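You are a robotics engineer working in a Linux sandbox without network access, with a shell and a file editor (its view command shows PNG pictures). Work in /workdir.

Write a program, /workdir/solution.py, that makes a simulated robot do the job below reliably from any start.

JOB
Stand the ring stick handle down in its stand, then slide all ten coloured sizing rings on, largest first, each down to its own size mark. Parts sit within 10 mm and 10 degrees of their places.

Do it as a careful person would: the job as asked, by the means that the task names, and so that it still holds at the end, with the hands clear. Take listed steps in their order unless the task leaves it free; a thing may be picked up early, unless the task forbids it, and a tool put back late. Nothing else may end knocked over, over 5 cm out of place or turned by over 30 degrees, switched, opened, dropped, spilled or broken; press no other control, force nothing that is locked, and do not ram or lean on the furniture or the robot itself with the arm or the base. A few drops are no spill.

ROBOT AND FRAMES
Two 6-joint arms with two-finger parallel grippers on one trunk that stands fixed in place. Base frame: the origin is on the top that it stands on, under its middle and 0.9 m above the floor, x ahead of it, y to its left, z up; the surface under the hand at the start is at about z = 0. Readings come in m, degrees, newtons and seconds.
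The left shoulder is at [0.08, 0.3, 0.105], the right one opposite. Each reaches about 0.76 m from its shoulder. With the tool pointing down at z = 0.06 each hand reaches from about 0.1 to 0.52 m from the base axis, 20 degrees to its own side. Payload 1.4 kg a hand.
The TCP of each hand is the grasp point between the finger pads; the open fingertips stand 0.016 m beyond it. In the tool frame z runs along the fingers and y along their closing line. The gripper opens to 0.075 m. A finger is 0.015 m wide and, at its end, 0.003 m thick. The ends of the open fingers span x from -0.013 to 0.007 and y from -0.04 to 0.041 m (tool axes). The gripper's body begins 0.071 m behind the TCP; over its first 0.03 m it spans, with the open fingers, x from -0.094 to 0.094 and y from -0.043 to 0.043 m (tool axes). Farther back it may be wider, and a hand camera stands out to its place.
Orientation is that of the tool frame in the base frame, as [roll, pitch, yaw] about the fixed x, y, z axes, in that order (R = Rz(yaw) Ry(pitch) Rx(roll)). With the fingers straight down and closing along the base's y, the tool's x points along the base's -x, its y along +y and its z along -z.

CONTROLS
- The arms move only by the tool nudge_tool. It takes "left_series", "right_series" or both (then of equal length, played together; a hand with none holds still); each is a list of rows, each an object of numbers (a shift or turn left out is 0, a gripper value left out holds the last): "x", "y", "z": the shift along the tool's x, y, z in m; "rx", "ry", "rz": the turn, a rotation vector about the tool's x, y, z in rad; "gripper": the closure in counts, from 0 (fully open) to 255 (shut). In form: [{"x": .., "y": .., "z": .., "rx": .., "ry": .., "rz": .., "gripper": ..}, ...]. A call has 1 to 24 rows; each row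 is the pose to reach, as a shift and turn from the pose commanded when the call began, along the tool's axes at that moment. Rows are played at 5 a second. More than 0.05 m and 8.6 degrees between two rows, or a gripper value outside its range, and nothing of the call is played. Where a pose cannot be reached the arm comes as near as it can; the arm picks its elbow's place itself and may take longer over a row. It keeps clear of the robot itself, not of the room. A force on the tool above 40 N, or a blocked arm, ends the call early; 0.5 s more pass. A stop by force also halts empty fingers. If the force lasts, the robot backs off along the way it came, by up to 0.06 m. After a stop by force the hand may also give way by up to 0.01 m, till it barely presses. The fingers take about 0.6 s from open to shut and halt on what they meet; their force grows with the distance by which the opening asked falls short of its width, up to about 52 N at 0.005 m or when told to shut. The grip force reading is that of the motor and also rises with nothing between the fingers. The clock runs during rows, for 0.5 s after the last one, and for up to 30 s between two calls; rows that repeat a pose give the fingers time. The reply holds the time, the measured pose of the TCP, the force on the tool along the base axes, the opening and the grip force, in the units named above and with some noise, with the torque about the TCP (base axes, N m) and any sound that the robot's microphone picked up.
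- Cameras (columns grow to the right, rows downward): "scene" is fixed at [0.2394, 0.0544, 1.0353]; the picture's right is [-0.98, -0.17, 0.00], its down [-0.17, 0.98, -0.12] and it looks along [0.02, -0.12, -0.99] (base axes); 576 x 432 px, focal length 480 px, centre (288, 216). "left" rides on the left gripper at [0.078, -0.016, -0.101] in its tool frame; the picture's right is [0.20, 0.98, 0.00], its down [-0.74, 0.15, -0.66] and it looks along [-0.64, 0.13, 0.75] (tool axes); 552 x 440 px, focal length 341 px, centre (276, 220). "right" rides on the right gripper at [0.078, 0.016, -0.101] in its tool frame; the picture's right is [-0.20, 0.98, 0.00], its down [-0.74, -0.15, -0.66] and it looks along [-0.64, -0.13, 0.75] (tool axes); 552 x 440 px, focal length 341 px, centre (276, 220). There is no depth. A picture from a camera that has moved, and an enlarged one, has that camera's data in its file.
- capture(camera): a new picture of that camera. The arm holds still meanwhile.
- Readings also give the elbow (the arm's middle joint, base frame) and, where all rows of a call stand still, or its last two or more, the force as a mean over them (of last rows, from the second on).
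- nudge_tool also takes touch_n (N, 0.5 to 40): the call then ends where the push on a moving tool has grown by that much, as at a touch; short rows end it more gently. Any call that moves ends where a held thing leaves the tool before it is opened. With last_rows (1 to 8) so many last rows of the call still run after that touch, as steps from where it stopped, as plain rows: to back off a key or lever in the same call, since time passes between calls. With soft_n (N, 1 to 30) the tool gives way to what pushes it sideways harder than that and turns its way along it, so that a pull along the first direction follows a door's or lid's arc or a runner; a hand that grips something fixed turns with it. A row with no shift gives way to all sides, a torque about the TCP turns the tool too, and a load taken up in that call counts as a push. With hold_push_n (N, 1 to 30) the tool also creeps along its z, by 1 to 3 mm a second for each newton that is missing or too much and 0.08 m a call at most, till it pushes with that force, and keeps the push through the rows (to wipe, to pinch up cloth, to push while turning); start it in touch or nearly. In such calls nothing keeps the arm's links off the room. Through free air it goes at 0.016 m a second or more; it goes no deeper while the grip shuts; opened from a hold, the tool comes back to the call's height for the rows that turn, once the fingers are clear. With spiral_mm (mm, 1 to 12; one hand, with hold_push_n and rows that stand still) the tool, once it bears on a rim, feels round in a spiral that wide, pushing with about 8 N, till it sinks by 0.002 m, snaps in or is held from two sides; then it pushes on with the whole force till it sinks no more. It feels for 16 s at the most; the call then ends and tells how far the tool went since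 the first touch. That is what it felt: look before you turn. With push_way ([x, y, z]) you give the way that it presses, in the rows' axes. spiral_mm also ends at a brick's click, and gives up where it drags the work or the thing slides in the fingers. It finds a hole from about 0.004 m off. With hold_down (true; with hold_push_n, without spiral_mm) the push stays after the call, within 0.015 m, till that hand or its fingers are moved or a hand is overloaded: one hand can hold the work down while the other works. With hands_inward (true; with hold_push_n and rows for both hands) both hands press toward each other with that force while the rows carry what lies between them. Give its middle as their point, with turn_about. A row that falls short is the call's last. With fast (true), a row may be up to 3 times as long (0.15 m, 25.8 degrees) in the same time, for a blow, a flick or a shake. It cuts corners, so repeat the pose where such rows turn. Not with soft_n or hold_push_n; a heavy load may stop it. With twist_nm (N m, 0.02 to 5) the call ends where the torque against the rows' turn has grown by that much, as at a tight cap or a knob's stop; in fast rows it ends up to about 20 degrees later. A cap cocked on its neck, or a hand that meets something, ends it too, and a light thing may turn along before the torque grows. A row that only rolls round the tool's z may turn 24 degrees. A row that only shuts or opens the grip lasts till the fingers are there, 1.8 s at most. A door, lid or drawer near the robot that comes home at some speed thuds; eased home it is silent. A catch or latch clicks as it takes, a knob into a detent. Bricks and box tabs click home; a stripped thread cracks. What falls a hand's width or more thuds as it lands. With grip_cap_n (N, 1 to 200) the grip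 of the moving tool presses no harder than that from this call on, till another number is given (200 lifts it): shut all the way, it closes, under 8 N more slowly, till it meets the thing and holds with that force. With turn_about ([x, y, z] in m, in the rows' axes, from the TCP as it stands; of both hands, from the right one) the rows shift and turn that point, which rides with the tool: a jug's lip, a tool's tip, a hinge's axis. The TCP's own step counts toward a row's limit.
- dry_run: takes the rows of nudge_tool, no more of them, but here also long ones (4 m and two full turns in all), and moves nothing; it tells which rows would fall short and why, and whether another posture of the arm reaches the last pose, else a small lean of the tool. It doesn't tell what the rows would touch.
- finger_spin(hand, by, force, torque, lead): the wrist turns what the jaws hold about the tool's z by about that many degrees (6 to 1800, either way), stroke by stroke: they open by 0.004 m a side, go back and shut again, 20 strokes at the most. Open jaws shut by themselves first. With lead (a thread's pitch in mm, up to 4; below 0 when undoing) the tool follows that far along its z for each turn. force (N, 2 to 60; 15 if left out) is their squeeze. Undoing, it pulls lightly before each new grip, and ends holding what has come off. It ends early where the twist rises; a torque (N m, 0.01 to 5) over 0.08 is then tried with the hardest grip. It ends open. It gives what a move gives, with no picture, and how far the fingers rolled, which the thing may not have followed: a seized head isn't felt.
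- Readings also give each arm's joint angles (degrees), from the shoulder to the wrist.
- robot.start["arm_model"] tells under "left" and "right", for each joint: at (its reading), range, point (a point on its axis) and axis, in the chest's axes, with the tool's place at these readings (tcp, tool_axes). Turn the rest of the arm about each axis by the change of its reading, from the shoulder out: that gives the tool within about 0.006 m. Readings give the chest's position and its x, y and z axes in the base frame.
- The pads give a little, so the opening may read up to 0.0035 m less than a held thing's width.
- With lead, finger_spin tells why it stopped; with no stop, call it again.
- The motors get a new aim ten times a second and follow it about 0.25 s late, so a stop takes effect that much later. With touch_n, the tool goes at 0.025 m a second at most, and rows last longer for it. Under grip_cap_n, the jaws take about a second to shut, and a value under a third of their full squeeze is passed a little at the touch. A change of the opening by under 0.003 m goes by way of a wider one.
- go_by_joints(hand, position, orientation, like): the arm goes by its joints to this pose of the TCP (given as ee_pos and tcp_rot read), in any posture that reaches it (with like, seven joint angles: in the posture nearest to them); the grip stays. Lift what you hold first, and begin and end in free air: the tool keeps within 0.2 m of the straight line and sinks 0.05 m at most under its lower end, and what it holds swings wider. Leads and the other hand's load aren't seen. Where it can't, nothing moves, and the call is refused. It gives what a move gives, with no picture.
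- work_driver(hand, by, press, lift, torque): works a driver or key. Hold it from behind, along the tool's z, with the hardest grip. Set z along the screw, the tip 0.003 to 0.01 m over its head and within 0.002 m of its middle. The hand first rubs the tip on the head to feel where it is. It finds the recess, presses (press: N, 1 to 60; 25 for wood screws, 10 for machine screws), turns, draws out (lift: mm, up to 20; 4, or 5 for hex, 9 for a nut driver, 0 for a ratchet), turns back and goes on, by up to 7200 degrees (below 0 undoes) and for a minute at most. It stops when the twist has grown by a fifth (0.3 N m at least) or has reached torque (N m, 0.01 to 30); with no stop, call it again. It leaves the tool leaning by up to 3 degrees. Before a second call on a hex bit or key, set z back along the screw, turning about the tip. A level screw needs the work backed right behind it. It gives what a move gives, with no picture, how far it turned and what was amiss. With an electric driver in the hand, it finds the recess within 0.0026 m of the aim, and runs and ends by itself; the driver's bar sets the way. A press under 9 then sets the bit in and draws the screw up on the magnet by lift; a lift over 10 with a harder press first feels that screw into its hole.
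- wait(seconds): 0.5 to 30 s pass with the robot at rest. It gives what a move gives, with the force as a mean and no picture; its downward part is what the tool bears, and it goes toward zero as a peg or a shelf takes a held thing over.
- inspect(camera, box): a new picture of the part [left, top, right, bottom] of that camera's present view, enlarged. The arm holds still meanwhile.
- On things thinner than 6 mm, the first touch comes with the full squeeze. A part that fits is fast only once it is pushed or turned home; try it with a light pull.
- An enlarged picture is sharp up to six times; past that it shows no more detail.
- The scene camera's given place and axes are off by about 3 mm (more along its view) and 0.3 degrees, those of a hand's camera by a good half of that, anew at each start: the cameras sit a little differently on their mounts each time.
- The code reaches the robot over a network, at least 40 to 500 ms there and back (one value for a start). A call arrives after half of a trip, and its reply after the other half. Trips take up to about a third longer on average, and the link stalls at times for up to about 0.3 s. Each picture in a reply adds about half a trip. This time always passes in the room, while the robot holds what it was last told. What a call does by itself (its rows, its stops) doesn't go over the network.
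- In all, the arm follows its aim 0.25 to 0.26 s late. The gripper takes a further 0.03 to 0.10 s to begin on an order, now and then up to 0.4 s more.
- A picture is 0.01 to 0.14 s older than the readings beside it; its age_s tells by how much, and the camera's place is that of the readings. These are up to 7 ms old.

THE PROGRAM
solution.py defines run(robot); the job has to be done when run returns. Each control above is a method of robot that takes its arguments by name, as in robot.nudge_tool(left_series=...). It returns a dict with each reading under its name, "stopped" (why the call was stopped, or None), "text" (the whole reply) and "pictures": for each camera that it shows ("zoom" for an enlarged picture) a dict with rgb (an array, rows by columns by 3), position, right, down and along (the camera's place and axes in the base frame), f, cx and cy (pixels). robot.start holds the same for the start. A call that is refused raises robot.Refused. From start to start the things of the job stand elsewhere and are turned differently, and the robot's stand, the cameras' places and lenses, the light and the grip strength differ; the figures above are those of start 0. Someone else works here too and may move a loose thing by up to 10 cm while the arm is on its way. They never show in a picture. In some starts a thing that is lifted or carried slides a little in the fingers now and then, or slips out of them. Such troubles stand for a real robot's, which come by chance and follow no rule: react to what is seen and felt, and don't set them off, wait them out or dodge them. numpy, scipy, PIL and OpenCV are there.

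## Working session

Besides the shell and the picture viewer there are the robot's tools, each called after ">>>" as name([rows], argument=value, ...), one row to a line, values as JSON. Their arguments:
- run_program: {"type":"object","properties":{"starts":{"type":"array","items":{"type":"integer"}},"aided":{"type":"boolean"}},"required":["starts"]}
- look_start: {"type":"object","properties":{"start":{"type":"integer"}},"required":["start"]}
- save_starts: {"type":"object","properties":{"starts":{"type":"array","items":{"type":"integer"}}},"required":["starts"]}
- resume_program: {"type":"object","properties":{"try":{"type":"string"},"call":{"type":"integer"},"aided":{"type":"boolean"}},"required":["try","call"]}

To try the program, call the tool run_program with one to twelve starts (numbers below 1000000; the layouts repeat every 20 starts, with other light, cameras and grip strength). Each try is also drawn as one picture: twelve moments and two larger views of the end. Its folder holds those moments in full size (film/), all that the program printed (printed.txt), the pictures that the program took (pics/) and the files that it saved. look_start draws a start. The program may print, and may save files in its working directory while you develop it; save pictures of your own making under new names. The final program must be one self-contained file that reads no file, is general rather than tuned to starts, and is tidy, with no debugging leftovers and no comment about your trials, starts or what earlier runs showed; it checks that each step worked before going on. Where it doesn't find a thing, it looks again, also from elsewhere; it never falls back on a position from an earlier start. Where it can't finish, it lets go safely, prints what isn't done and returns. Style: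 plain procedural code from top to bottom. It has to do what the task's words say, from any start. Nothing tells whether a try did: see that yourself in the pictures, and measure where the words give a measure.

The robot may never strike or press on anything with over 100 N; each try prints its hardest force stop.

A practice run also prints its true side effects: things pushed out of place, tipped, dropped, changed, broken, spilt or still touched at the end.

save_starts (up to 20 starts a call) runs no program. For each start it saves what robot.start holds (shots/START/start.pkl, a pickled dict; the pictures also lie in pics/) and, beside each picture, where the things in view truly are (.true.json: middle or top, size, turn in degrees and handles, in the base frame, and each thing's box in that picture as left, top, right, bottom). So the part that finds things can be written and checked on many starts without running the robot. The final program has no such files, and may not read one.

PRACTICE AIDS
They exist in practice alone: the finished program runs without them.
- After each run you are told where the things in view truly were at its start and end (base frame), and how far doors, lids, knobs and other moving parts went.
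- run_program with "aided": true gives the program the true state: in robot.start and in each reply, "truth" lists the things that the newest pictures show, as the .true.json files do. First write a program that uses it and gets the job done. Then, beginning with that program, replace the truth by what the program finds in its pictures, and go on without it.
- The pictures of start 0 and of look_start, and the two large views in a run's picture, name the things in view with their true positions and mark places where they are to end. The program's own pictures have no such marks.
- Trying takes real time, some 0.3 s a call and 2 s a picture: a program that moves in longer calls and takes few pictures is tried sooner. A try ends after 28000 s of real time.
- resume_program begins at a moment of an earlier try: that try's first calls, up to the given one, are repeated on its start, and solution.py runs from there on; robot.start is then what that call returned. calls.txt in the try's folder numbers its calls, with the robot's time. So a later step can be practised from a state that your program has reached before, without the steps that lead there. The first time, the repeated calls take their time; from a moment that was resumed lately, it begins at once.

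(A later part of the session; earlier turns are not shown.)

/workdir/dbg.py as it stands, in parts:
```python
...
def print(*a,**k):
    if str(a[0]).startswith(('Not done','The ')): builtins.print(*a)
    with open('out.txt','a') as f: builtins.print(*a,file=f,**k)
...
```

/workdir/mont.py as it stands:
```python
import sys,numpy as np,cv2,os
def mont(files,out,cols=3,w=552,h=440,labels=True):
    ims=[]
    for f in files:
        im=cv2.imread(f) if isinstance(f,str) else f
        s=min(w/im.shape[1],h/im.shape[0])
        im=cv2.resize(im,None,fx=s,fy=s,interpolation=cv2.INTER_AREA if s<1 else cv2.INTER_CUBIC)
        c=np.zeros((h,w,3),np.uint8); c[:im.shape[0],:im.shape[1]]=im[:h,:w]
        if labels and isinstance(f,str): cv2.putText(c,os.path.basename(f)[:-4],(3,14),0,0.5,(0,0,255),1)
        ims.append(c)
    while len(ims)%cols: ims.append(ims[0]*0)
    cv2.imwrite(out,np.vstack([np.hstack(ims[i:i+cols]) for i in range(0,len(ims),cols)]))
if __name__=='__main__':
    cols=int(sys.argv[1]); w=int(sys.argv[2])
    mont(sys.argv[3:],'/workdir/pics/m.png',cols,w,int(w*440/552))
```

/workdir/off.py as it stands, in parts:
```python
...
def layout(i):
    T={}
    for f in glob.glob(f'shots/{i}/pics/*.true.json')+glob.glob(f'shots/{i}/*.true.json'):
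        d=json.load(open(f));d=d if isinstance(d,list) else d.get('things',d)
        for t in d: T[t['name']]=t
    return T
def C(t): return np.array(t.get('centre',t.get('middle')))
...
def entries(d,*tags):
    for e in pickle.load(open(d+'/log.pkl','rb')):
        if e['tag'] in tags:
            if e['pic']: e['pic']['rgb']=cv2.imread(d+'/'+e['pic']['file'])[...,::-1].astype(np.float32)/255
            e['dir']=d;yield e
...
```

```bash
cd /workdir && cat $(ls -d runs/* | tail -1)/out.txt
```

```text
[ 80.354 -42.275 153.057  64.677 131.046 102.206] [ 80.274 -41.988 152.787  64.693 131.432 102.293]
{'stopped': None, 'text': "left hand would fall short: row 4, 5 (row 4: the arm would meet the robot's body; short by 0.009 m and 4.0 degrees; no clear posture reaches the last pose from here; it does with the tool turned by [-5.0, 14.0, 2.0] degrees about the base axes)", 'left hand would fall short': "row 4, 5 (row 4: the arm would meet the robot's body; short by 0.009 m and 4.0 degrees; no clear posture reaches the last pose from here; it does with the tool turned by [-5.0, 14.0, 2.0] degrees about the base axes)"}
{'stopped': None, 'text': 'every row is in reach', 'every row is in reach': ''}
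clock: 306.3
left_ee_pos: [0.1555, 0.2077, 0.0289]
left_tcp_rot: [-176.3, 42.3, -158.7]
left_force: [-1.7, 1.3, 2.2]
left_torque: [0.04, 0.02, 0.05]
left_width: 0.0407
left_grip_force: 0.0
left_joint angles: [80.8, -32.3, 0.0, 152.9, 65.4, 132.1, 103.0]
left_elbow: [0.0403, 0.4201, 0.3263]
left hand out of reach, approached as far as the arm can: row 4 (row 4: the arm would meet the robot's body; short by 0.01 m and 5.0 degrees)
right_ee_pos: [0.0776, -0.4941, 0.252]
right_tcp_rot: [179.6, 29.5, 96.1]
right_force: [-0.5, 0.6, -0.2]
right_torque: [-0.01, 0.01, 0.06]
right_width: 0.042
right_grip_force: 0.0
right_joint angles: [-85.5, -25.8, 0.0, 95.8, 80.5, 88.8, -1.4]
right_elbow: [0.0559, -0.2074, 0.3432]
left joints allow a turn about the tool's z of: [20.0, 0.0]
chest position: [0.0, -0.0, 0.1048]
chest axes: [[1.0, 0.0, 0.0], [0.0, 1.0, 0.0], [0.0, 0.0, 1.0]]
dict_keys(['stopped', 'text', 'clock', 'left_ee_pos', 'left_tcp_rot', 'left_force', 'left_torque', 'left_width', 'left_grip_force', 'left_joint angles', 'left_elbow', 'left hand out of reach, approached as far as the arm can', 'right_ee_pos', 'right_tcp_rot', 'right_force', 'right_torque', 'right_width', 'right_grip_force', 'right_joint angles', 'right_elbow', "left joints allow a turn about the tool's z of", 'chest position', 'chest axes', 'pictures'])
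[ 80.307 -23.838 153.119  64.841 131.035 102.206]
clock: 307.5
left_ee_pos: [0.1555, 0.2077, 0.0289]
left_tcp_rot: [-176.4, 42.3, -158.8]
left_force: [-2.5, 0.4, 1.7]
left_mean force: [-2.03, 1.38, 2.31]
left_torque: [0.02, 0.0, 0.06]
left_width: 0.0407
left_grip_force: 0.0
left_joint angles: [80.8, -32.2, 0.0, 152.9, 65.4, 132.1, 102.9]
left_elbow: [0.0403, 0.4201, 0.3263]
right_ee_pos: [0.0776, -0.4941, 0.2521]
right_tcp_rot: [179.6, 29.5, 96.1]
right_force: [-1.5, 0.1, -1.7]
right_mean force: [-1.23, 0.35, -1.29]
right_torque: [0.0, -0.03, 0.02]
right_width: 0.042
right_grip_force: 0.0
right_joint angles: [-85.5, -25.8, 0.0, 95.8, 80.5, 88.8, -1.4]
right_elbow: [0.0559, -0.2074, 0.3432]
left joints allow a turn about the tool's z of: [20.0, 0.0]
chest position: [0.0, -0.0, 0.1048]
chest axes: [[1.0, 0.0, 0.0], [0.0, 1.0, 0.0], [0.0, 0.0, 1.0]]
cpu 0.425162947
```

```bash
cd /workdir && grep -n "" runs/033_start84/out.txt | sed -n '/== black/,$p' | cut -c1-200 | head -30; grep -n "" runs/033_start74/out.txt | sed -n '/== green/,/== pink/p' | grep -v tap | cut -c1-200 | head -40; cat s4.py; python3 s4.py runs/033_start84 black
```

```text
167:== black 361 left 45 18 [ 53. -33. 150.  52. 134.  93.] 45
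168:   hover 0 0.56 [ 0.1  0.4 -2.9] 27.0 paint 0.76
169:      line_up [1.5]
170:   touch [ 1.7 -0.7 -0.4]
171:   width -0.0146
172:   anchor [ 0.   -0.01 -0.01 -0.    0.   -0.  ] [ 0.01 -0.03 -0.23 -0.    0.02  0.  ]
173:tip 0.92 [0.019 0.003 0.   ]
174:ring black 0.09 [ 0.577  0.002 -0.359]
175:survey 392 2 {'black': 0.25, 'red': 0.71, 'white': 0.95, 'purple': 0.81, 'yellow': 0.88, 'teal': 0.73, 'stand': 0.25, 'stick': 0.25}
176:   anchor [-0.07 -0.03  0.03 -0.03 -0.02  0.01] [-0.1  -0.08 -0.07 -0.05  0.02 -0.  ]
177:   anchor [ 0.16 -0.01  0.    0.01  0.03 -0.01] [ 0.01 -0.03 -0.2  -0.07 -0.03  0.03]
178:survey 447 2 {'black': 0.28, 'red': 0.71, 'white': 0.95, 'purple': 0.81, 'yellow': 0.88, 'teal': 0.73, 'stand': 0.25, 'stick': 0.25}
179:== black 447 left 40 25 [ 16. -49. 155.  53.  50. -78.] 39
180:   hover 0 0.49 [ 1.3 -0.5 -8.5] 21.0 paint 0.92
181:   anchor [ 0.08 -0.01  0.   -0.    0.02 -0.01] [-0.1  -0.06 -0.07 -0.02 -0.02 -0.01]
182:tip 0.92 [ 0.002 -0.     0.   ]
183:ring black 0.22 [2.93  7.355 0.   ]
184:survey 475 2 {'black': 0.25, 'red': 0.7, 'white': 0.95, 'purple': 0.81, 'yellow': 0.88, 'teal': 0.73, 'stand': 0.25, 'stick': 0.25}
185:   anchor [ 0.07  0.03 -0.03  0.03  0.02 -0.01] [ 0.01 -0.01 -0.21  0.02  0.01 -0.07]
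186:   anchor [-0.02 -0.03  0.03 -0.03  0.01 -0.  ] [-0.06 -0.17  0.08 -0.12 -0.    0.11]
187:survey 529 2 {'black': 0.28, 'red': 0.7, 'white': 0.95, 'purple': 0.81, 'yellow': 0.88, 'teal': 0.73, 'stand': 0.25, 'stick': 0.25}
188:== black 529 left 40 25 [ 77. -50. 155.  52. 128.  77.] 39
189:   hover 0 0.48 [ 2.6 -1.5 -4. ] 26.0 paint 0.72
190:   anchor [ 0.02  0.   -0.   -0.   -0.01  0.  ] [-0.   -0.02 -0.21  0.02  0.09 -0.08]
191:tip 0.92 [-0.001 -0.     0.   ]
192:ring black 0.22 [4.205 7.598 0.   ]
193:survey 555 2 {'black': 0.25, 'red': 0.7, 'white': 0.95, 'purple': 0.81, 'yellow': 0.87, 'teal': 0.73, 'stand': 0.25, 'stick': 0.25}
194:   anchor [ 0.06 -0.01  0.    0.01  0.03 -0.01] [-0.04 -0.05 -0.03  0.    0.09 -0.11]
195:   anchor [-0.04 -0.   -0.   -0.   -0.05  0.01] [ 0.04 -0.22  0.16 -0.18 -0.02  0.06]
196:survey 609 2 {'black': 0.27, 'red': 0.7, 'white': 0.95, 'purple': 0.81, 'yellow': 0.87, 'teal': 0.73, 'stand': 0.25, 'stick': 0.25}
98:== green 256 left 45 62 [ 65.  14. 119.  -1.  90.   0.] 51
99:   hover 0 0.61 [ 0.1 -1.5  0.9] 25.0 paint 0.82
102:      line_up [3.1 1.5 1.3 0.3]
103:   touch [-3.9  0.6 -3.5]
104:   width -0.0242
105:   anchor [-0.02  0.01 -0.   -0.01  0.01 -0.  ] [-0.04 -0.16 -0.14  0.01 -0.   -0.07]
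106:tip 0.93 [-0.008  0.003  0.   ]
107:ring green 0.67 [12.284 -0.593 -2.277]
108:survey 292 2 {'green': 0.69, 'pink': 0.91, 'black': 0.72, 'red': 0.75, 'white': 0.95, 'purple': 0.79, 'yellow': 0.87, 'teal': 0.85, 'stand': 0.25, 'stick': 0.25}
109:== green 292 left 45 43 [ 75.  29.  91.  38. 132.  64.] 51
110:   hover 0 0.61 [ 0.5 -0.4 -1.1] 2.0 paint 0.48
111:      line_up [0.9]
112:   touch [ 1.9  1.  -1.7]
113:   width -0.0006
114:   anchor [ 0.03 -0.01  0.    0.01 -0.01  0.  ] [-0.03 -0.25 -0.17 -0.    0.01 -0.08]
115:   held 0.7 [0.9 0.3 1.5] 1.1 paint 0.83
116:   sight 308 [0.7  0.8  0.77 0.86] [-1.4  1.5 11.8] true [-2.  2. 12.]/5 tip [ 0.7  0.4 -0.7] discord -0.4
119:      line_up [2.8 1.2 0.8]
120:   held 0.69 [-1.   0.4  1.6] 0.4 paint 0.82
121:   sight 312 [0.69 0.79 0.83 0.85] [ 2.  -0.7 15.2] true [ 1. -1. 16.]/6 tip [ 0.1 -0.1 -0.8] discord -0.3
122:      line_up [1.3]
123:   on [ -1.    1.4 -13.6]
124:   low [ 0.5 -1.6 17.7] 153.5 0.0234
125:   seat 1.42 [2.] [   0.    1. -150.]/1 2
126:   anchor [ 0.02 -0.01 -0.01 -0.   -0.01  0.  ] [-0.06 -0.29 -0.16  0.02  0.01 -0.08]
127:   anchor [ 0.02  0.   -0.   -0.   -0.01  0.  ] [ 0.01 -0.09 -0.09 -0.08  0.02  0.03]
128:tip 0.94 [-0.045  0.138  0.   ]
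129:ring pink 0.93 [-0.018  0.08   0.   ]
130:== pink 328 left 45 33 [74. 38. 81. 13. 90.  0.] 51
from off import *
import sys
ims=[]
for e in entries(sys.argv[1],'hover'):
    if e['name'] not in sys.argv[2]: continue
    p=e['pic'];r=sight_lying_ring(p,e['name'],e['ring']);im=canvas(p)
    if r: dots(im,project(p,np.vstack(ring_lines(p,*r,e['name'])))[::3])
    ims.append(im)
mont.mont(ims[:8],'pics/m.png',4,414,330)
   hover 0 0.56 [ 0.1  0.4 -2.9] 27.0 paint 0.76
   hover 0 0.49 [ 1.3 -0.5 -8.5] 21.0 paint 0.92
   hover 0 0.48 [ 2.6 -1.5 -4. ] 26.0 paint 0.72
   hover 0 0.42 [-2.7 -0.7 -2.4] 27.0 paint 0.5
   hover 0 0.47 [ 5.2 -1.4 -5.5] 29.0 paint 0.68
   hover 0 0.41 [ 0.2  3.1 -6.5] 14.0 paint 0.83
   hover 0 0.48 [ 4.5  6.8 -3.9] 15.0 paint 0.86
   hover 0 0.4 [ 2.6  4.7 -5.3] 12.0 paint 0.91
   hover 0 0.5 [ 1.1  6.1 -4.5] 14.0 paint 0.85
   hover 0 0.47 [ 1.8 -1.5 -3.4] 25.0 paint 0.74
```

```bash
cd /workdir && cat src/p2_vision.py
```

```text
# ---------------------------------------------------------------- pictures

def project(pic, points):
    """Column and row, as array indices, at which points show in a picture."""
    d = np.asarray(points) - pic["position"]
    depth = np.maximum(d @ pic["along"], 1e-3)
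    return np.stack([pic["cx"] + pic["f"] * (d @ pic["right"]) / depth,
                     pic["cy"] + pic["f"] * (d @ pic["down"]) / depth], -1) - 0.5


def scale_at(pic, point):
    """Pixels for each metre across the view at a point."""
    return pic["f"] / max((point - pic["position"]) @ pic["along"], 0.05)


def ray(pic, pixel):
    pixel = np.asarray(pixel, float) + 0.5
    return unit(pic["along"] * pic["f"] + (pixel[..., :1] - pic["cx"]) * pic["right"]
                + (pixel[..., 1:] - pic["cy"]) * pic["down"])


def at_height(pic, point, z):
    """The point at height z that shows in the same pixel as the given one."""
    d = point - pic["position"]
    return pic["position"] + d * (z - pic["position"][2]) / d[2]


def on_plane(pic, pixel, point, normal):
    """Where the sight line of a pixel meets the plane through a point."""
    way = ray(pic, pixel)
    return pic["position"] + way * ((point - pic["position"]) @ normal) / (way @ normal)


def in_view(pic, points, border=0):
    pixels = project(pic, points)
    return ((pixels >= border) & (pixels <= np.array(pic["rgb"].shape[1::-1]) - 1 - border)).all(-1)


def to_hsv(rgb):
    return np.moveaxis(cv2.cvtColor(rgb, cv2.COLOR_RGB2HSV), -1, 0)


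def wood_colour(rgb):
    """Median colour of the bench top in a picture, or None where little of it shows."""
    small = np.ascontiguousarray(rgb[::4, ::4], np.float32) / 255
    hue, sat, value = to_hsv(small)
    wood = (hue > 27) & (hue < 55) & (sat > 0.3) & (sat < 0.65) & (value > 0.45) & (value < 0.93)
    return np.median(small[wood], 0) if wood.mean() > 0.05 else None


def balanced(pic, gain=1.0):
    return dict(pic, rgb=pic["rgb"].astype(np.float32) * (np.asarray(gain, np.float32) / 255))


def evened(pic):
    """A picture with its brightness set by the bench top."""
    wood = wood_colour(pic["rgb"])
    return balanced(pic, 1.0 if wood is None else 0.8 / wood[0])


def likeness(hsv, name):
    """How much each pixel looks like the named colour, from 0 to 1."""
    hue, sat, value = hsv
    if name == "white":
        return ramp(sat, 0.33, 0.18) * ramp(value, 0.55, 0.75)
    if name == "black":
        return ramp(value, 0.4, 0.22) * ramp(sat * value, 0.16, 0.08)
    middle, spread, pale, full = HUES[name]
    off = np.square(((hue - middle + 180) % 360 - 180) / spread)
    like = np.exp(-0.5 * np.minimum(off * off, 30)) * ramp(sat, pale, full) * ramp(value, 0.06, 0.16)
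    return like * ramp(sat, 0.72, 0.58) if name == "pink" else like


def top_view(pic, box, z, step):
    """The picture laid out on the plane at height z; rows run along x and columns along y."""
    x, y = np.meshgrid(np.arange(box[0], box[1], step), np.arange(box[2], box[3], step), indexing="ij")
    pixels = project(pic, np.dstack([x, y, np.full_like(x, z)])).astype(np.float32)
    seen = cv2.remap(np.ones(pic["rgb"].shape[:2], np.uint8), pixels, None, cv2.INTER_NEAREST) > 0
    return cv2.remap(pic["rgb"], pixels, None, cv2.INTER_LINEAR, borderMode=cv2.BORDER_REPLICATE), seen


def box_around(point, half):
    return point[0] - half, point[0] + half, point[1] - half, point[1] + half


def peak(score):
    """Row and column of the highest score, to a part of a pixel, and that score."""
    row, column = np.unravel_index(np.argmax(score[1:-1, 1:-1]), score[1:-1, 1:-1].shape)
    near = score[row:row + 3, column:column + 3]
    shift = [np.clip(0.5 * (a - c) / min(a - 2 * b + c, -1e-9), -0.5, 0.5) for a, b, c in (near[:, 1], near[1])]
    return np.array([row + 1, column + 1]) + shift, float(near[1, 1])


def edge_directions(rgb):
    """Direction of the edge at each pixel as a doubled angle, nearly free of its contrast."""
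    rgb = cv2.GaussianBlur(rgb, (0, 0), 0.6)
    down, right = cv2.Scharr(rgb, -1, 0, 1) / 32, cv2.Scharr(rgb, -1, 1, 0) / 32
    dd, rr, dr = (np.einsum("ijk,ijk->ij", a, b) for a, b in ((down, down), (right, right), (down, right)))
    total = dd + rr + 0.035 ** 2
    return (dd - rr) / total, 2 * dr / total


def band(low, high):
    """A ring-shaped kernel between two radii in pixels, and the bearing of each of its pixels."""
    reach = int(high) + 2
    rows, columns = np.mgrid[-reach:reach + 1, -reach:reach + 1]
    radius = np.hypot(rows, columns)
    weight = ramp(radius, low - 0.5, low + 0.5) * ramp(radius, high + 0.5, high - 0.5)
    return weight / weight.sum(), np.arctan2(columns, rows)


def roundness(edges, low, high):
    weight, bearing = band(low, high)
    return (cv2.filter2D(edges[0], -1, weight * np.cos(2 * bearing))
            + cv2.filter2D(edges[1], -1, weight * np.sin(2 * bearing)))


def polar(image, centre, radii, count=64):
    """The image sampled round a centre: one row for each bearing, one column for each radius."""
    bearings = np.linspace(0, 2 * np.pi, count, endpoint=False)[:, None]
    places = [centre[0] + radii * np.cos(bearings), centre[1] + radii * np.sin(bearings)]
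    return map_coordinates(image, places, order=1, mode="nearest"), bearings


def ring_evidence(edges, like, centre, low, high):
    """Near 1 where an edge runs all the way round the centre and the band has the colour."""
    radii = np.arange(low - 1.5, high + 2, 0.5)
    (first, bearings), (second, _) = polar(edges[0], centre, radii), polar(edges[1], centre, radii)
    strength = np.hypot(first, second) + 1e-6
    aligned = np.maximum(first * np.cos(2 * bearings) + second * np.sin(2 * bearings), 0) / strength
    closed = np.sort(strength * aligned ** 4, axis=1)[:, -4:].mean()
    on = np.sort(polar(like, centre, radii)[0], axis=1)[:, -3:].mean()
    inside = polar(like, centre, np.arange(2, low - 4))[0].mean()
    outside = polar(like, centre, np.arange(high + 5, high + 9))[0].mean()
    return closed ** 2 * ramp(on - 0.75 * max(inside, outside), 0, 0.7) ** 0.5


def find_rings(pic, box, names, step=0.0006):
    """The best place and its score for each named ring lying in the box, seen from above."""
    rgb, seen = top_view(pic, box, 2 * RING_HALF, step)
    edges, hsv = edge_directions(rgb), to_hsv(rgb)
    candidates = []
    for name in names:
        low, high = inner_radius(name) / step, outer_radius(name) / step
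        like = likeness(hsv, name)
        colour = np.sqrt(np.maximum(cv2.filter2D(like, -1, band(low, high + 1)[0]), 0))
        rough = np.maximum(roundness(edges, low - 1, high + 1), 0) ** 2 * colour * seen
        for _ in range(12):
            place = peak(rough)[0]
            cv2.circle(rough, (int(place[1]), int(place[0])), int(high), 0, -1)
            point = np.array([box[0] + place[0] * step, box[2] + place[1] * step, 2 * RING_HALF])
            on_bench = ramp((polar(hsv[2], place, np.array([0.026 / step]))[0] > 0.33).mean(), 0.35, 0.6)
            candidates.append((ring_evidence(edges, like, place, low, high) * on_bench, name, point))
    # Shadows and highlights make any ring a little black or white, so those two choose last.
    found = {}
    for score, name, point in sorted(candidates, key=lambda c: -c[0] * (1 if c[1] in HUES else 0.6)):
        if name not in found and all(np.linalg.norm(point - other) > 0.012 for other, _ in found.values()):
            found[name] = point, score
    return found


def find_stand(pic, box):
    """The middle of the stand's mouth and a score."""
    step = 0.002
    rgb, seen = top_view(pic, box, 0.005, step)
    slate = ramp(rgb[..., 2] / (rgb[..., 0] + 0.01), 0.9, 1.1) * ramp(rgb.max(2), 0.6, 0.45) * seen
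    radius = STAND_RADIUS / step
    place, score = peak(cv2.filter2D(slate, -1, band(0.5 * radius, radius - 1)[0])
                        - cv2.filter2D(slate, -1, band(radius + 1, radius + 5)[0]))
    foot = np.array([box[0] + place[0] * step, box[2] + place[1] * step])
    step, box = 0.0005, box_around(foot, 0.04)
    edges = edge_directions(2 * top_view(pic, box, STAND_TOP, step)[0])
    mouth = roundness(edges, 0.013 / step, 0.015 / step) + 0.5 * roundness(edges, 0.019 / step, 0.021 / step)
    place, sharp = peak(mouth[60:-60, 60:-60])
    return np.array([*(np.array(box[::2]) + (place + 60) * step), STAND_TOP]), min(score, sharp)


def find_tip(pic, near, reach):
    """The tip of the standing stick, seen from above with its dark centre hole, and a score."""
    step, box = 0.00025, box_around(near, reach + 0.007)
    rgb = top_view(pic, box, TIP_HEIGHT, step)[0]
    edges, shade = edge_directions(2 * rgb), np.log(rgb.mean(2) + 0.05)
    hole = cv2.filter2D(shade, -1, band(12, 18)[0]) - cv2.filter2D(shade, -1, band(0, 8)[0])
    scores = (roundness(edges, 9, 11) + roundness(edges, 21, 23)) / 2 * ramp(hole, 0, 0.3)
    place, score = peak(scores[26:-26, 26:-26])
    return np.array([*(np.array(box[::2]) + (place + 26) * step), TIP_HEIGHT]), score


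def strip(pic, tip, axis, along, aside):
    """The picture sampled along a stick's axis (rows) and across it as the camera sees it (columns)."""
    sideways = unit(np.cross(axis, tip - pic["position"]))
    points = tip + along[:, None, None] * axis + aside[..., None] * sideways
    pixels = project(pic, points).astype(np.float32)
    return cv2.remap(pic["rgb"], pixels, None, cv2.INTER_LINEAR, borderMode=cv2.BORDER_REPLICATE), sideways


def refine_lying_stick(pic, tip, axis):
    """Fit the stick's two long edges and its black collar; the axis runs from tip to handle."""
    along, aside = np.arange(0.03, 0.27, 0.002), np.arange(-0.03, 0.0301, 0.0005)
    rgb, sideways = strip(pic, tip, axis, along, aside)
    rgb = cv2.blur(rgb, (1, 3))
    edge = np.minimum(np.linalg.norm(np.gradient(rgb, axis=1), axis=2), 0.06) / 0.06
    edge *= ramp(to_hsv(rgb)[1], 0.25, 0.45)
    shifts = np.arange(-0.012, 0.0121, 0.0004)
    share = along / STICK_LENGTH
    middle = shifts[:, None, None] * (1 - share) + shifts[None, :, None] * share
    rows = np.broadcast_to(np.arange(len(along)), middle.shape)
    fit = sum(map_coordinates(edge, [rows, (middle + s * stick_radius(along) + 0.03) / 0.0005], order=1).mean(2)
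              for s in (-1, 1)) / 2
    place, straight = peak(fit)
    first, last = shifts[0] + place * 0.0004
    ends = [at_height(pic, end + shift * sideways, end[2])
            for end, shift in ((tip, first), (tip + STICK_LENGTH * axis, last))]
    tip, axis = ends[0], unit(ends[1] - ends[0])
    along = np.arange(COLLAR - 0.04, COLLAR + 0.04, 0.0005)
    value = strip(pic, tip + 0.011 * UP, axis, along, np.arange(-0.005, 0.0051, 0.001))[0].mean((1, 2))
    value = np.convolve(value, np.ones(5) / 5, "same")
    dip = np.minimum(value[:-24], value[24:]) - value[12:-12]
    return tip + (along[12 + np.argmax(dip)] - COLLAR) * axis, axis, straight * ramp(dip.max(), 0.05, 0.3)


def find_lying_stick(pic, box):
    """Tip, axis and score of the stick where it lies on the bench."""
    step = 0.002
    rgb, seen = top_view(pic, box, 0.015, step)
    _, sat, value = to_hsv(cv2.blur(rgb, (3, 3)))
    steel = ramp(sat, 0.45, 0.25) * ramp(value, 0.35, 0.5) * seen
    rows, columns = np.mgrid[-76:77, -76:77] * step
    rough = []
    for heading in np.radians(np.arange(0, 180, 3)):
        along = rows * np.cos(heading) + columns * np.sin(heading)
        aside = columns * np.cos(heading) - rows * np.sin(heading)
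        lanes = [(abs(along) < 0.145) & (abs(aside - offset) < 0.004) for offset in (0, -0.018, 0.018)]
        on, left, right = (cv2.filter2D(steel, -1, lane / lane.sum(), borderType=cv2.BORDER_CONSTANT)
                           for lane in lanes)
        place, score = peak(on - np.maximum(left, right))
        rough.append((score, heading, np.array(box[::2]) + place * step))
    fits = []
    for score, heading, middle in sorted(rough, key=lambda r: -r[0])[:3]:
        for way in (-1, 1):
            axis = unit(np.array([way * np.cos(heading), way * np.sin(heading), 0.029]))
            tip, axis, fine = refine_lying_stick(pic, np.array([*middle, 0.01]) - axis * STICK_LENGTH / 2, axis)
            fits.append((tip, axis, fine * ramp(score, 0.1, 0.5)))
    return max(fits, key=itemgetter(2))


def find_boards(pic):
    """Middle and long axis of each size board, and the middles of its labels."""
    step = 0.002
    hsv = to_hsv(top_view(pic, BENCH, BOARD_TOP, step)[0])
    grey = cv2.filter2D(ramp(hsv[1], 0.25, 0.15) * ramp(hsv[2], 0.25, 0.35), -1, band(11, 16)[0])
    boards = []
    for labels in BOARD_LABELS:
        spots = {}
        for index, name in enumerate(labels[1:], 1):
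            place = peak(cv2.filter2D(likeness(hsv, name), -1, band(0, 9)[0]) * ramp(grey, 0.1, 0.35))[0]
            spots[index] = np.array([*(np.array(BENCH[::2]) + place * step), BOARD_TOP])
        pairs = [(a, b) for a in spots for b in spots
                 if a < b and abs(np.linalg.norm(spots[a] - spots[b]) - 0.05 * (b - a)) < 0.008]
        if len(pairs) >= 2:
            axis = unit(sum(spots[b] - spots[a] for a, b in pairs))
            third = np.mean([spots[i] - 0.05 * (i - 2) * axis for pair in pairs for i in pair], 0)
            boards.append(SimpleNamespace(middle=third + 0.0235 * np.cross(UP, axis), axis=axis,
                                          labels=[third + 0.05 * (i - 2) * axis for i in range(5)]))
    return boards


def beyond_boards(boards, points):
    """How far points lie outside the nearest board; below zero they are over one."""
    gap = np.ones(points.shape[:-1])
    for board in boards:
        over = abs((points - board.middle) @ np.transpose([board.axis, np.cross(UP, board.axis)])) - [0.132, 0.038]
        gap = np.minimum(gap, np.minimum(over.max(-1), 0) + np.linalg.norm(np.maximum(over, 0), axis=-1))
    return gap


def find_clutter(pic, boards, known):
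    """The spots of the bench where something lies other than the boards and the known things."""
    step = 0.004
    rgb, seen = top_view(dict(pic, rgb=cv2.blur(pic["rgb"], (5, 5))), BENCH, BOARD_TOP, step)
    hue, sat, value = hsv = to_hsv(rgb)
    usual = np.median(hsv[:, seen & (hue > 27) & (hue < 55)], 1)
    covered = seen & ((abs(hue - usual[0]) > 8) | (abs(sat - usual[1]) > 0.2) | (value < 0.55 * usual[2]))
    spots = np.pad(np.argwhere(covered) * step + BENCH[::2], ((0, 0), (0, 1)))
    for start, end, radius in known:
        spots = spots[gap_to_segment(spots, start, end) > radius]
    return spots[beyond_boards(boards, spots) > 0.01]


def resting_place(pic, boards, top):
    """Middle of a ring seen from above, which lies on the bench, on a board or across its edge."""
    raised = ramp(beyond_boards(boards, top), 0.011, 0.001) * BOARD_TOP
    return at_height(pic, top, 2 * RING_HALF + raised) - RING_HALF * UP


def ring_outline(pic, name, centre, axis):
    """A ring's outer outline and the near rim of its bore, as pixels."""
    near = np.sign((pic["position"] - centre) @ axis) * RING_HALF * axis
    skin = np.vstack([centre + end + outer_radius(name) * circle(axis) for end in (near, -near)])
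    outline = cv2.convexHull(project(pic, skin).astype(np.float32))[:, 0]
    return outline, project(pic, centre + near + (inner_radius(name) + 0.0002) * circle(axis))


def match_ring(pic, name, centre, reach, axis=UP):
    """The pixel within reach of the expected one where the ring's painted shape fits best, and a score."""
    expected = project(pic, centre)
    outline, bore = ring_outline(pic, name, centre, axis)
    half = int(1.2 * abs(outline - expected).max() + 2)
    left, top = np.maximum(expected - reach - half, 0).astype(int)
    right, bottom = np.maximum(expected + reach + half + 2, 0).astype(int)
    crop = pic["rgb"][top:bottom, left:right]
    if min(crop.shape[:2]) < 2 * half + 4:
        return expected, 0.0
    mask = np.zeros((8 * half + 4,) * 2, np.uint8)
    for shape, value in ((outline, 255), (bore, 0)):
        cv2.fillConvexPoly(mask, np.int32(((shape - expected + half + 0.5) * 4 - 0.5) * 16), value, 8, 4)
    mask = cv2.resize(mask, None, fx=0.25, fy=0.25, interpolation=cv2.INTER_AREA).astype(np.float32) / 255
    like = likeness(to_hsv(np.ascontiguousarray(crop)), name).astype(np.float32)
    scores = cv2.matchTemplate(like, mask / mask.sum() - (1 - mask) / (1 - mask).sum(), cv2.TM_CCORR)
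    place, score = peak(scores)
    return place[::-1] + (left + half, top + half), score if score >= scores.max() else 0.0


def match_label(pic, patch, point, reach):
    """The pixel at which a label, cut from the view from above, shows in this picture, and a score."""
    step = 0.001
    box = box_around(point, len(patch) * step / 2 + reach)
    rgb, seen = top_view(pic, box, BOARD_TOP, step)
    scores = cv2.matchTemplate(rgb, patch, cv2.TM_CCOEFF_NORMED)
    whole = cv2.matchTemplate(seen.astype(np.float32), np.ones(patch.shape[:2], np.float32), cv2.TM_CCORR)
    place, score = peak(scores)
    if whole[tuple(np.round(place).astype(int))] < 0.9 * patch[..., 0].size or score < scores.max():
        score = 0.0
    return project(pic, point + [*(place * step - reach), 0]), score


def arc(pic, centre, axis, radius, first, last, count):
    """Points of a circle between two bearings, in degrees from the side that faces the camera."""
    toward = unit(np.cross(axis, np.cross(pic["position"] - centre, axis)))
    bearings = np.radians(np.linspace(first, last, count))[:, None]
    return centre + radius * (np.cos(bearings) * toward + np.sin(bearings) * np.cross(axis, toward))


def flanks(pic, ends, radii, count):
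    """The two straight edges that a cone shows between two points of its axis."""
    axis = unit(ends[1] - ends[0])
    bearing = np.degrees(np.arccos(min(radii[0] / np.linalg.norm(np.cross(pic["position"] - ends[0], axis)), 1)))
    corners = [arc(pic, end, axis, radius, -bearing, bearing, 2) for end, radius in zip(ends, radii)]
    return list(np.linspace(*corners, count, axis=1))


def ring_lines(pic, centre, axis, name):
    """The edges that a ring shows from the side: both flanks, the far rim, the near rim and the bore."""
    axis, radius = axis * np.sign((pic["position"] - centre) @ axis), outer_radius(name)
    near, far = centre + RING_HALF * axis, centre - RING_HALF * axis
    return [*flanks(pic, (centre - 0.0035 * axis, centre + 0.0035 * axis), (radius, radius), 24),
            arc(pic, far, axis, radius - 0.0002, -80, 80, 48), arc(pic, near, axis, radius - 0.0003, 110, 250, 40),
            arc(pic, near, axis, inner_radius(name) + 0.0001, 0, 355, 64)]


def gripped_ring_lines(pic, centre, axis, name):
    """The edges that a ring shows past the finger that holds it: both flanks and the far rim."""
    return ring_lines(pic, centre, axis, name)[:3]


def worn_ring_lines(pic, centre, axis, name):
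    """The edges that a ring on the stick shows: both flanks and the near side of both rims."""
    rims = [arc(pic, centre + end * axis, axis, outer_radius(name) - 0.0003, -80, 80, 40) for end in (-RING_HALF, RING_HALF)]
    return ring_lines(pic, centre, axis, name)[:2] + rims


def tip_lines(pic, tip, axis):
    """The edges that the stick's upper end shows from the side and a little above: flanks, rim and centre hole."""
    depths = np.array([0.001, 0.018])
    return [*flanks(pic, tip - depths[:, None] * axis, stick_radius(depths), 48),
            arc(pic, tip, axis, 0.0051, 95, 265, 32), arc(pic, tip, axis, 0.0025, 0, 349, 32)]


def handle_lines(pic, end, axis, side):
    """The edges that the handle shows past the finger on one side: its end, a flank and both sides of its collar."""
    places = end - np.array([[0.001], [STICK_LENGTH - COLLAR - 0.002], [STICK_LENGTH - COLLAR + 0.002]]) * axis
    flank = flanks(pic, places[:2], (HANDLE_RADIUS, HANDLE_RADIUS), 64)[side > 0]
    return [flank, *(arc(pic, place, -axis, HANDLE_RADIUS, -55 * side, 85 * side, 48) for place in places)]


def mouth_lines(pic, hole, axis, side):
    """The edges that the top of the stand shows past the finger on one side: its inner and its outer rim."""
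    return [arc(pic, hole, axis, HOLE_RADIUS, -35 * side, 105 * side, 48),
            arc(pic, hole, axis, NECK_RADIUS, -25 * side, 115 * side, 72)]


def handle_side_lines(pic, end, axis):
    """The edges that the handle shows from the side: both flanks and the near side of its end."""
    places = end - np.array([[0.002], [0.025]]) * axis
    return [*flanks(pic, places, (HANDLE_RADIUS, HANDLE_RADIUS), 64), arc(pic, end, axis, HANDLE_RADIUS - 0.001, -80, 80, 48)]


def neck_lines(pic, hole, axis):
    """The edges that the stand's neck shows from the side and a little above: flanks, far rim and hole."""
    places = hole - np.array([[0.002], [0.02]]) * axis
    return [*flanks(pic, places, (NECK_RADIUS, NECK_RADIUS), 48), arc(pic, hole, axis, NECK_RADIUS - 0.001, 95, 265, 64),
            arc(pic, hole, axis, HOLE_RADIUS, -100, 100, 48)]


def traced(pic, lines):
    """The pixels of some lines, and the direction across the line at each."""
    pixels = [project(pic, line) for line in lines]
    tangents = np.vstack([np.gradient(each, axis=0) for each in pixels]) + 1e-9
    return np.vstack(pixels), unit(tangents)[:, ::-1] * [1, -1]


def sharp_detail(rgb):
    """The picture without its grain and without soft shading, such as the gloss on steel; colours count double."""
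    soft = cv2.GaussianBlur(rgb, (0, 0), 2.5)
    detail = (cv2.GaussianBlur(rgb, (0, 0), 0.8) - soft) / (soft.mean(2, keepdims=True) + 0.15)
    return 2 * detail - detail.mean(2, keepdims=True)


def wall_likeness(rgb, name):
    """How much each pixel of a close-up looks like the wall of the named ring, or like the stick's bare steel."""
    _, sat, value = hsv = to_hsv(rgb)
    if name not in ("white", "steel"):
        return np.float32(likeness(hsv, name))
    slopes = np.linalg.norm(np.dstack(np.gradient(sharp_detail(rgb), axis=(0, 1))), axis=2)
    palest = 0.28 if name == "white" else 0.55
    return np.float32(ramp(sat, palest + 0.14, palest) * ramp(value, 0.12, 0.28) * ramp(slopes, 0.04, 0.015))


def wall_pixels(pic, name, centre, axis):
    """Pixels spread over the near wall of the named ring, or over the bare steel under the stick's tip."""
    radius, heights = (TIP_RADIUS, (-0.013, -0.002)) if name == "steel" else (outer_radius(name), (-0.003, 0.003))
    return project(pic, np.vstack([arc(pic, centre + height * axis, axis, radius, -55, 55, 14)
                                   for height in np.linspace(*heights, 9)]))


def paint_share(pic, name, centre, axis):
    """How much of the wall of a ring, seen from the side, has the named colour."""
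    return map_coordinates(wall_likeness(pic["rgb"], name), wall_pixels(pic, name, centre, axis).T[::-1], order=1).mean()


def edge_scores(pic, detail, lines, scale, half):
    """For each shift of some lines by up to so many pixels, the share of their length that then lies on edges."""
    window = partial(cv2.getRectSubPix, detail, (2 * half + 7).tolist())
    pixels, normals = traced(pic, lines)
    crowd = np.exp(-np.minimum(np.square((pixels[:, None] - pixels) / (0.0005 * scale)).sum(2), 30)).sum(1)
    lengths = (1 / crowd).reshape(-1, STRETCH).sum(1)
    steps = np.array([window(tuple(pixel + normal)) - window(tuple(pixel - normal))
                      for pixel, normal in zip(pixels, normals)])
    contrasts = np.linalg.norm(steps.reshape(-1, STRETCH, *steps.shape[1:]).mean(1), axis=-1)
    crests = [contrast / (cv2.dilate(contrast, np.ones((7, 7))) + 0.02) for contrast in contrasts]
    return np.average(crests, 0, lengths)[3:-3, 3:-3], lengths.sum()


def seek_outline(pic, shape, centre, axes, reach, wall=None):
    """The place and the one of these axes that put a shape's lines on edges, and a score.

    The reach is how far to search across the view: one number, or one along the rows and one along the columns.
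    Of two places that fit, the one wins whose wall looks as it should and which is nearer to the expected one.
    """
    scale = scale_at(pic, centre)
    shrink = min(4000 / scale, 1)
    shrunk = partial(cv2.resize, dsize=None, fx=shrink, fy=shrink, interpolation=cv2.INTER_AREA)
    small = dict(pic, **{key: shrink * pic[key] for key in ("f", "cx", "cy")})
    detail, like = sharp_detail(shrunk(pic["rgb"])), wall and shrunk(wall_likeness(pic["rgb"], wall))
    half, tries = np.int32(np.ones(2) * reach * scale * shrink) + 1, []
    straying = np.square(np.mgrid[-half[1]:half[1] + 1, -half[0]:half[0] + 1] / (0.025 * scale * shrink)).sum(0)
    for axis in axes:
        scores, length = edge_scores(small, detail, shape(small, centre, axis), scale * shrink, half)
        merit = scores - straying
        if wall:
            shares = np.mean([cv2.getRectSubPix(like, (2 * half + 1).tolist(), tuple(pixel))
                              for pixel in wall_pixels(small, wall, centre, axis)], 0)
            merit += (1.0 if wall in ("white", "steel") else 0.5) * (shares - 0.8)
        place, best = peak(merit)
        seen = on_plane(small, project(small, centre) + place[::-1] - half, centre, centre - pic["position"])
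        tries.append(((best - 0.35) * length, seen, axis, scores[tuple(np.round(place).astype(int))]))
    return max(tries, key=itemgetter(0))[1:]


def fit_outline(pic, shape, centre, axes, reach, lean=0.05, wall=None):
    """The place and axis of a shape whose size is known, and a score."""
    centre, axis, _ = seek_outline(pic, shape, centre, axes, reach, wall)
    scale = scale_at(pic, centre)
    detail, leans = sharp_detail(pic["rgb"]), lean * np.array(across(axis))

    def placed(unknowns):
        return centre + 0.004 * unknowns[:3], unit(axis + unknowns[3:] @ leans)

    def misfit(unknowns, found, normals, weights):
        off = np.sum((project(pic, np.vstack(shape(pic, *placed(unknowns)))) - found) * normals, 1) * weights
        return np.concatenate([np.sign(off) * np.sqrt(np.log1p(off ** 2)), unknowns])

    unknowns = np.zeros(5)
    for span in np.maximum(np.array([0.0008, 0.0006, 0.0005, 0.0005]) * scale, 4):
        pixels, normals = traced(pic, shape(pic, *placed(unknowns)))
        steps = np.arange(-span, span, 0.25)
        shades = cv2.remap(detail, np.float32(pixels[:, None] + steps[:, None] * normals[:, None]), None, cv2.INTER_CUBIC)
        shades = shades.reshape(-1, STRETCH, len(steps), 3).mean(1)
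        contrast, steps = np.linalg.norm(shades[:, 8:] - shades[:, :-8], axis=2), steps[4:-4]
        nearest = np.repeat(steps[np.argmax(contrast * (1 - 0.7 * (steps / span) ** 2), 1)], STRETCH)
        sure = np.repeat(ramp(contrast.max(1), 0.008, 0.035), STRETCH)
        unknowns = least_squares(misfit, unknowns, args=(pixels + nearest[:, None] * normals, normals, 5 * sure / span),
                                 max_nfev=8).x
    centre, axis = placed(unknowns)
    return centre, axis, seek_outline(pic, shape, centre, [axis], 0)[2]


def halfway_in_depth(pic, seen, expected):
    """A size in a picture tells the distance only roughly, so it is met halfway by the expected one."""
    return on_plane(pic, project(pic, seen), (seen + expected) / 2, pic["along"])


def crossing(pic, point, other_pic, other_point):
    """The point on one camera's sight line that, seen from above, lies on the other camera's too."""
    return on_plane(pic, project(pic, point), other_point, np.cross(other_point - other_pic["position"], UP))
```

View /workdir/pics/m.png

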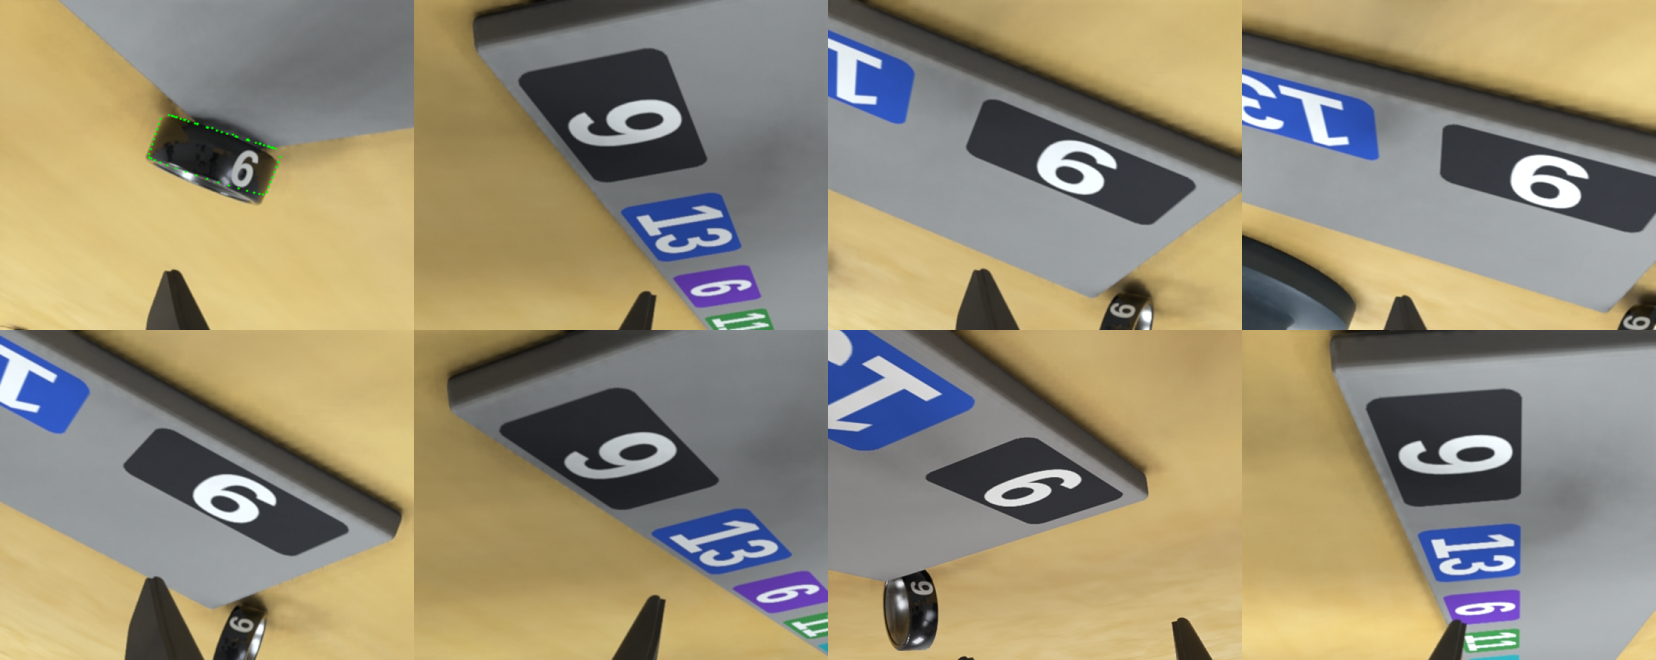

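```bash
cd /workdir && python3 -c "
from off import *
for i in range(20):
    T=layout(i)
    for n,t in T.items():
        if 'sizing' in n and (abs(C(t)[2]-0.004)>0.0006 or C(t)[0]<0.22): print(i,n,{k:v for k,v in t.items() if k not in('name','box','size')})
T=layout(4)
print([t for n,t in T.items() if 'board' in n or 'black' in n])
for e in entries('runs/033_start84','hover'):
    if e['name']=='black': print(e['n'],e['truth']['black sizing ring'])
" | cut -c1-420
```

```text
0 green sizing ring {'centre': [0.21, 0.166, 0.01], 'yaw': 33.0, 'tilt': 0, 'foot_top_z': [0.006, 0.014]}
0 pink sizing ring {'centre': [0.244, -0.202, 0.01], 'yaw': -164.0, 'tilt': 0, 'foot_top_z': [0.006, 0.014]}
1 white sizing ring {'centre': [0.232, -0.283, 0.01], 'yaw': -8.0, 'tilt': 0, 'foot_top_z': [0.006, 0.014]}
1 yellow sizing ring {'centre': [0.228, -0.02, 0.01], 'yaw': -62.0, 'tilt': 0, 'foot_top_z': [0.006, 0.014]}
2 black sizing ring {'centre': [0.204, -0.04, 0.01], 'yaw': 132.0, 'tilt': 0, 'foot_top_z': [0.006, 0.014]}
2 yellow sizing ring {'centre': [0.251, -0.229, 0.009], 'yaw': 36.0, 'tilt': 35, 'foot_top_z': [-0.002, 0.02]}
3 yellow sizing ring {'centre': [0.209, -0.062, 0.01], 'yaw': 34.0, 'tilt': 0, 'foot_top_z': [0.006, 0.014]}
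3 pink sizing ring {'centre': [0.215, -0.387, 0.01], 'yaw': -104.0, 'tilt': 0, 'foot_top_z': [0.006, 0.014]}
4 black sizing ring {'centre': [0.228, 0.243, 0.008], 'yaw': -68.0, 'tilt': 20, 'foot_top_z': [-0.001, 0.016]}
4 teal sizing ring {'centre': [0.218, -0.331, 0.01], 'yaw': -171.0, 'tilt': 0, 'foot_top_z': [0.006, 0.014]}
4 white sizing ring {'centre': [0.205, -0.171, 0.01], 'yaw': 19.0, 'tilt': 0, 'foot_top_z': [0.006, 0.014]}
5 pink sizing ring {'centre': [0.198, -0.116, 0.01], 'yaw': -147.0, 'tilt': 0, 'foot_top_z': [0.006, 0.014]}
6 black sizing ring {'centre': [0.218, 0.094, 0.004], 'yaw': 50.0, 'tilt': 0, 'foot_top_z': [0.0, 0.008]}
7 black sizing ring {'centre': [0.152, 0.222, 0.01], 'yaw': 81.0, 'tilt': 0, 'foot_top_z': [0.006, 0.014]}
8 blue sizing ring {'centre': [0.201, -0.146, 0.01], 'yaw': -67.0, 'tilt': 0, 'foot_top_z': [0.006, 0.014]}
8 white sizing ring {'centre': [0.19, -0.059, 0.004], 'yaw': 123.0, 'tilt': 0, 'foot_top_z': [0.0, 0.008]}
9 purple sizing ring {'centre': [0.219, -0.197, 0.004], 'yaw': 2.0, 'tilt': 0, 'foot_top_z': [0.0, 0.008]}
9 teal sizing ring {'centre': [0.208, 0.083, 0.01], 'yaw': -76.0, 'tilt': 0, 'foot_top_z': [0.006, 0.014]}
10 green sizing ring {'centre': [0.198, 0.257, 0.01], 'yaw': -11.0, 'tilt': 0, 'foot_top_z': [0.006, 0.014]}
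10 pink sizing ring {'centre': [0.158, 0.116, 0.01], 'yaw': -51.0, 'tilt': 0, 'foot_top_z': [0.006, 0.014]}
11 black sizing ring {'centre': [0.263, 0.36, 0.01], 'yaw': -121.0, 'tilt': 0, 'foot_top_z': [0.006, 0.014]}
11 green sizing ring {'centre': [0.237, 0.27, 0.01], 'yaw': -82.0, 'tilt': 0, 'foot_top_z': [0.006, 0.014]}
11 pink sizing ring {'centre': [0.22, 0.059, 0.01], 'yaw': 99.0, 'tilt': 0, 'foot_top_z': [0.006, 0.014]}
12 black sizing ring {'centre': [0.248, -0.083, 0.01], 'yaw': 38.0, 'tilt': 0, 'foot_top_z': [0.006, 0.014]}
12 red sizing ring {'centre': [0.226, -0.234, 0.01], 'yaw': -20.0, 'tilt': 0, 'foot_top_z': [0.006, 0.014]}
13 purple sizing ring {'centre': [0.215, 0.022, 0.007], 'yaw': -24.0, 'tilt': 20, 'foot_top_z': [0.0, 0.015]}
13 pink sizing ring {'centre': [0.203, 0.063, 0.004], 'yaw': 162.0, 'tilt': 0, 'foot_top_z': [0.0, 0.008]}
14 green sizing ring {'centre': [0.266, -0.114, 0.009], 'yaw': 136.0, 'tilt': 24, 'foot_top_z': [-0.002, 0.019]}
14 pink sizing ring {'centre': [0.232, -0.254, 0.01], 'yaw': -32.0, 'tilt': 0, 'foot_top_z': [0.006, 0.014]}
15 yellow sizing ring {'centre': [0.151, 0.049, 0.004], 'yaw': -133.0, 'tilt': 0, 'foot_top_z': [0.0, 0.008]}
16 teal sizing ring {'centre': [0.232, -0.221, 0.01], 'yaw': 121.0, 'tilt': 0, 'foot_top_z': [0.006, 0.014]}
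17 purple sizing ring {'centre': [0.241, -0.156, 0.01], 'yaw': -93.0, 'tilt': 0, 'foot_top_z': [0.006, 0.014]}
17 white sizing ring {'centre': [0.201, -0.107, 0.01], 'yaw': 28.0, 'tilt': 0, 'foot_top_z': [0.006, 0.014]}
17 red sizing ring {'centre': [0.222, -0.303, 0.01], 'yaw': -142.0, 'tilt': 0, 'foot_top_z': [0.006, 0.014]}
18 yellow sizing ring {'centre': [0.188, 0.032, 0.004], 'yaw': -141.0, 'tilt': 0, 'foot_top_z': [0.0, 0.008]}
19 blue sizing ring {'centre': [0.155, 0.204, 0.01], 'yaw': 68.0, 'tilt': 0, 'foot_top_z': [0.006, 0.014]}
[{'name': 'black sizing ring', 'centre': [0.228, 0.243, 0.008], 'size': [0.023, 0.023, 0.008], 'yaw': -68.0, 'tilt': 20, 'foot_top_z': [-0.001, 0.016]}, {'name': 'ring size board', 'centre': [0.205, -0.247, 0.003], 'size': [0.264, 0.076, 0.006], 'yaw': -98.0, 'tilt': 0, 'foot_top_z': [0.0, 0.006]}]
364 {'name': 'black sizing ring', 'centre': [0.228, 0.243, 0.008], 'size': [0.023, 0.023, 0.008], 'yaw': -68.0, 'tilt': 20, 'foot_top_z': [-0.001, 0.016]}
451 {'name': 'black sizing ring', 'centre': [0.228, 0.246, 0.011], 'size': [0.023, 0.023, 0.008], 'yaw': -140.0, 'tilt': 90, 'foot_top_z': [-0.003, 0.025]}
532 {'name': 'black sizing ring', 'centre': [0.228, 0.246, 0.011], 'size': [0.023, 0.023, 0.008], 'yaw': -140.0, 'tilt': 90, 'foot_top_z': [-0.003, 0.025]}
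612 {'name': 'black sizing ring', 'centre': [0.228, 0.246, 0.011], 'size': [0.023, 0.023, 0.008], 'yaw': -140.0, 'tilt': 90, 'foot_top_z': [-0.003, 0.025]}
692 {'name': 'black sizing ring', 'centre': [0.228, 0.246, 0.011], 'size': [0.023, 0.023, 0.008], 'yaw': -140.0, 'tilt': 90, 'foot_top_z': [-0.003, 0.025]}
773 {'name': 'black sizing ring', 'centre': [0.228, 0.246, 0.011], 'size': [0.023, 0.023, 0.008], 'yaw': -140.0, 'tilt': 90, 'foot_top_z': [-0.003, 0.025]}
855 {'name': 'black sizing ring', 'centre': [0.228, 0.246, 0.011], 'size': [0.023, 0.023, 0.008], 'yaw': -140.0, 'tilt': 90, 'foot_top_z': [-0.003, 0.025]}
937 {'name': 'black sizing ring', 'centre': [0.228, 0.246, 0.011], 'size': [0.023, 0.023, 0.008], 'yaw': -140.0, 'tilt': 90, 'foot_top_z': [-0.003, 0.025]}
1020 {'name': 'black sizing ring', 'centre': [0.228, 0.246, 0.011], 'size': [0.023, 0.023, 0.008], 'yaw': -140.0, 'tilt': 90, 'foot_top_z': [-0.003, 0.025]}
1103 {'name': 'black sizing ring', 'centre': [0.228, 0.246, 0.011], 'size': [0.023, 0.023, 0.008], 'yaw': -140.0, 'tilt': 90, 'foot_top_z': [-0.003, 0.025]}
```

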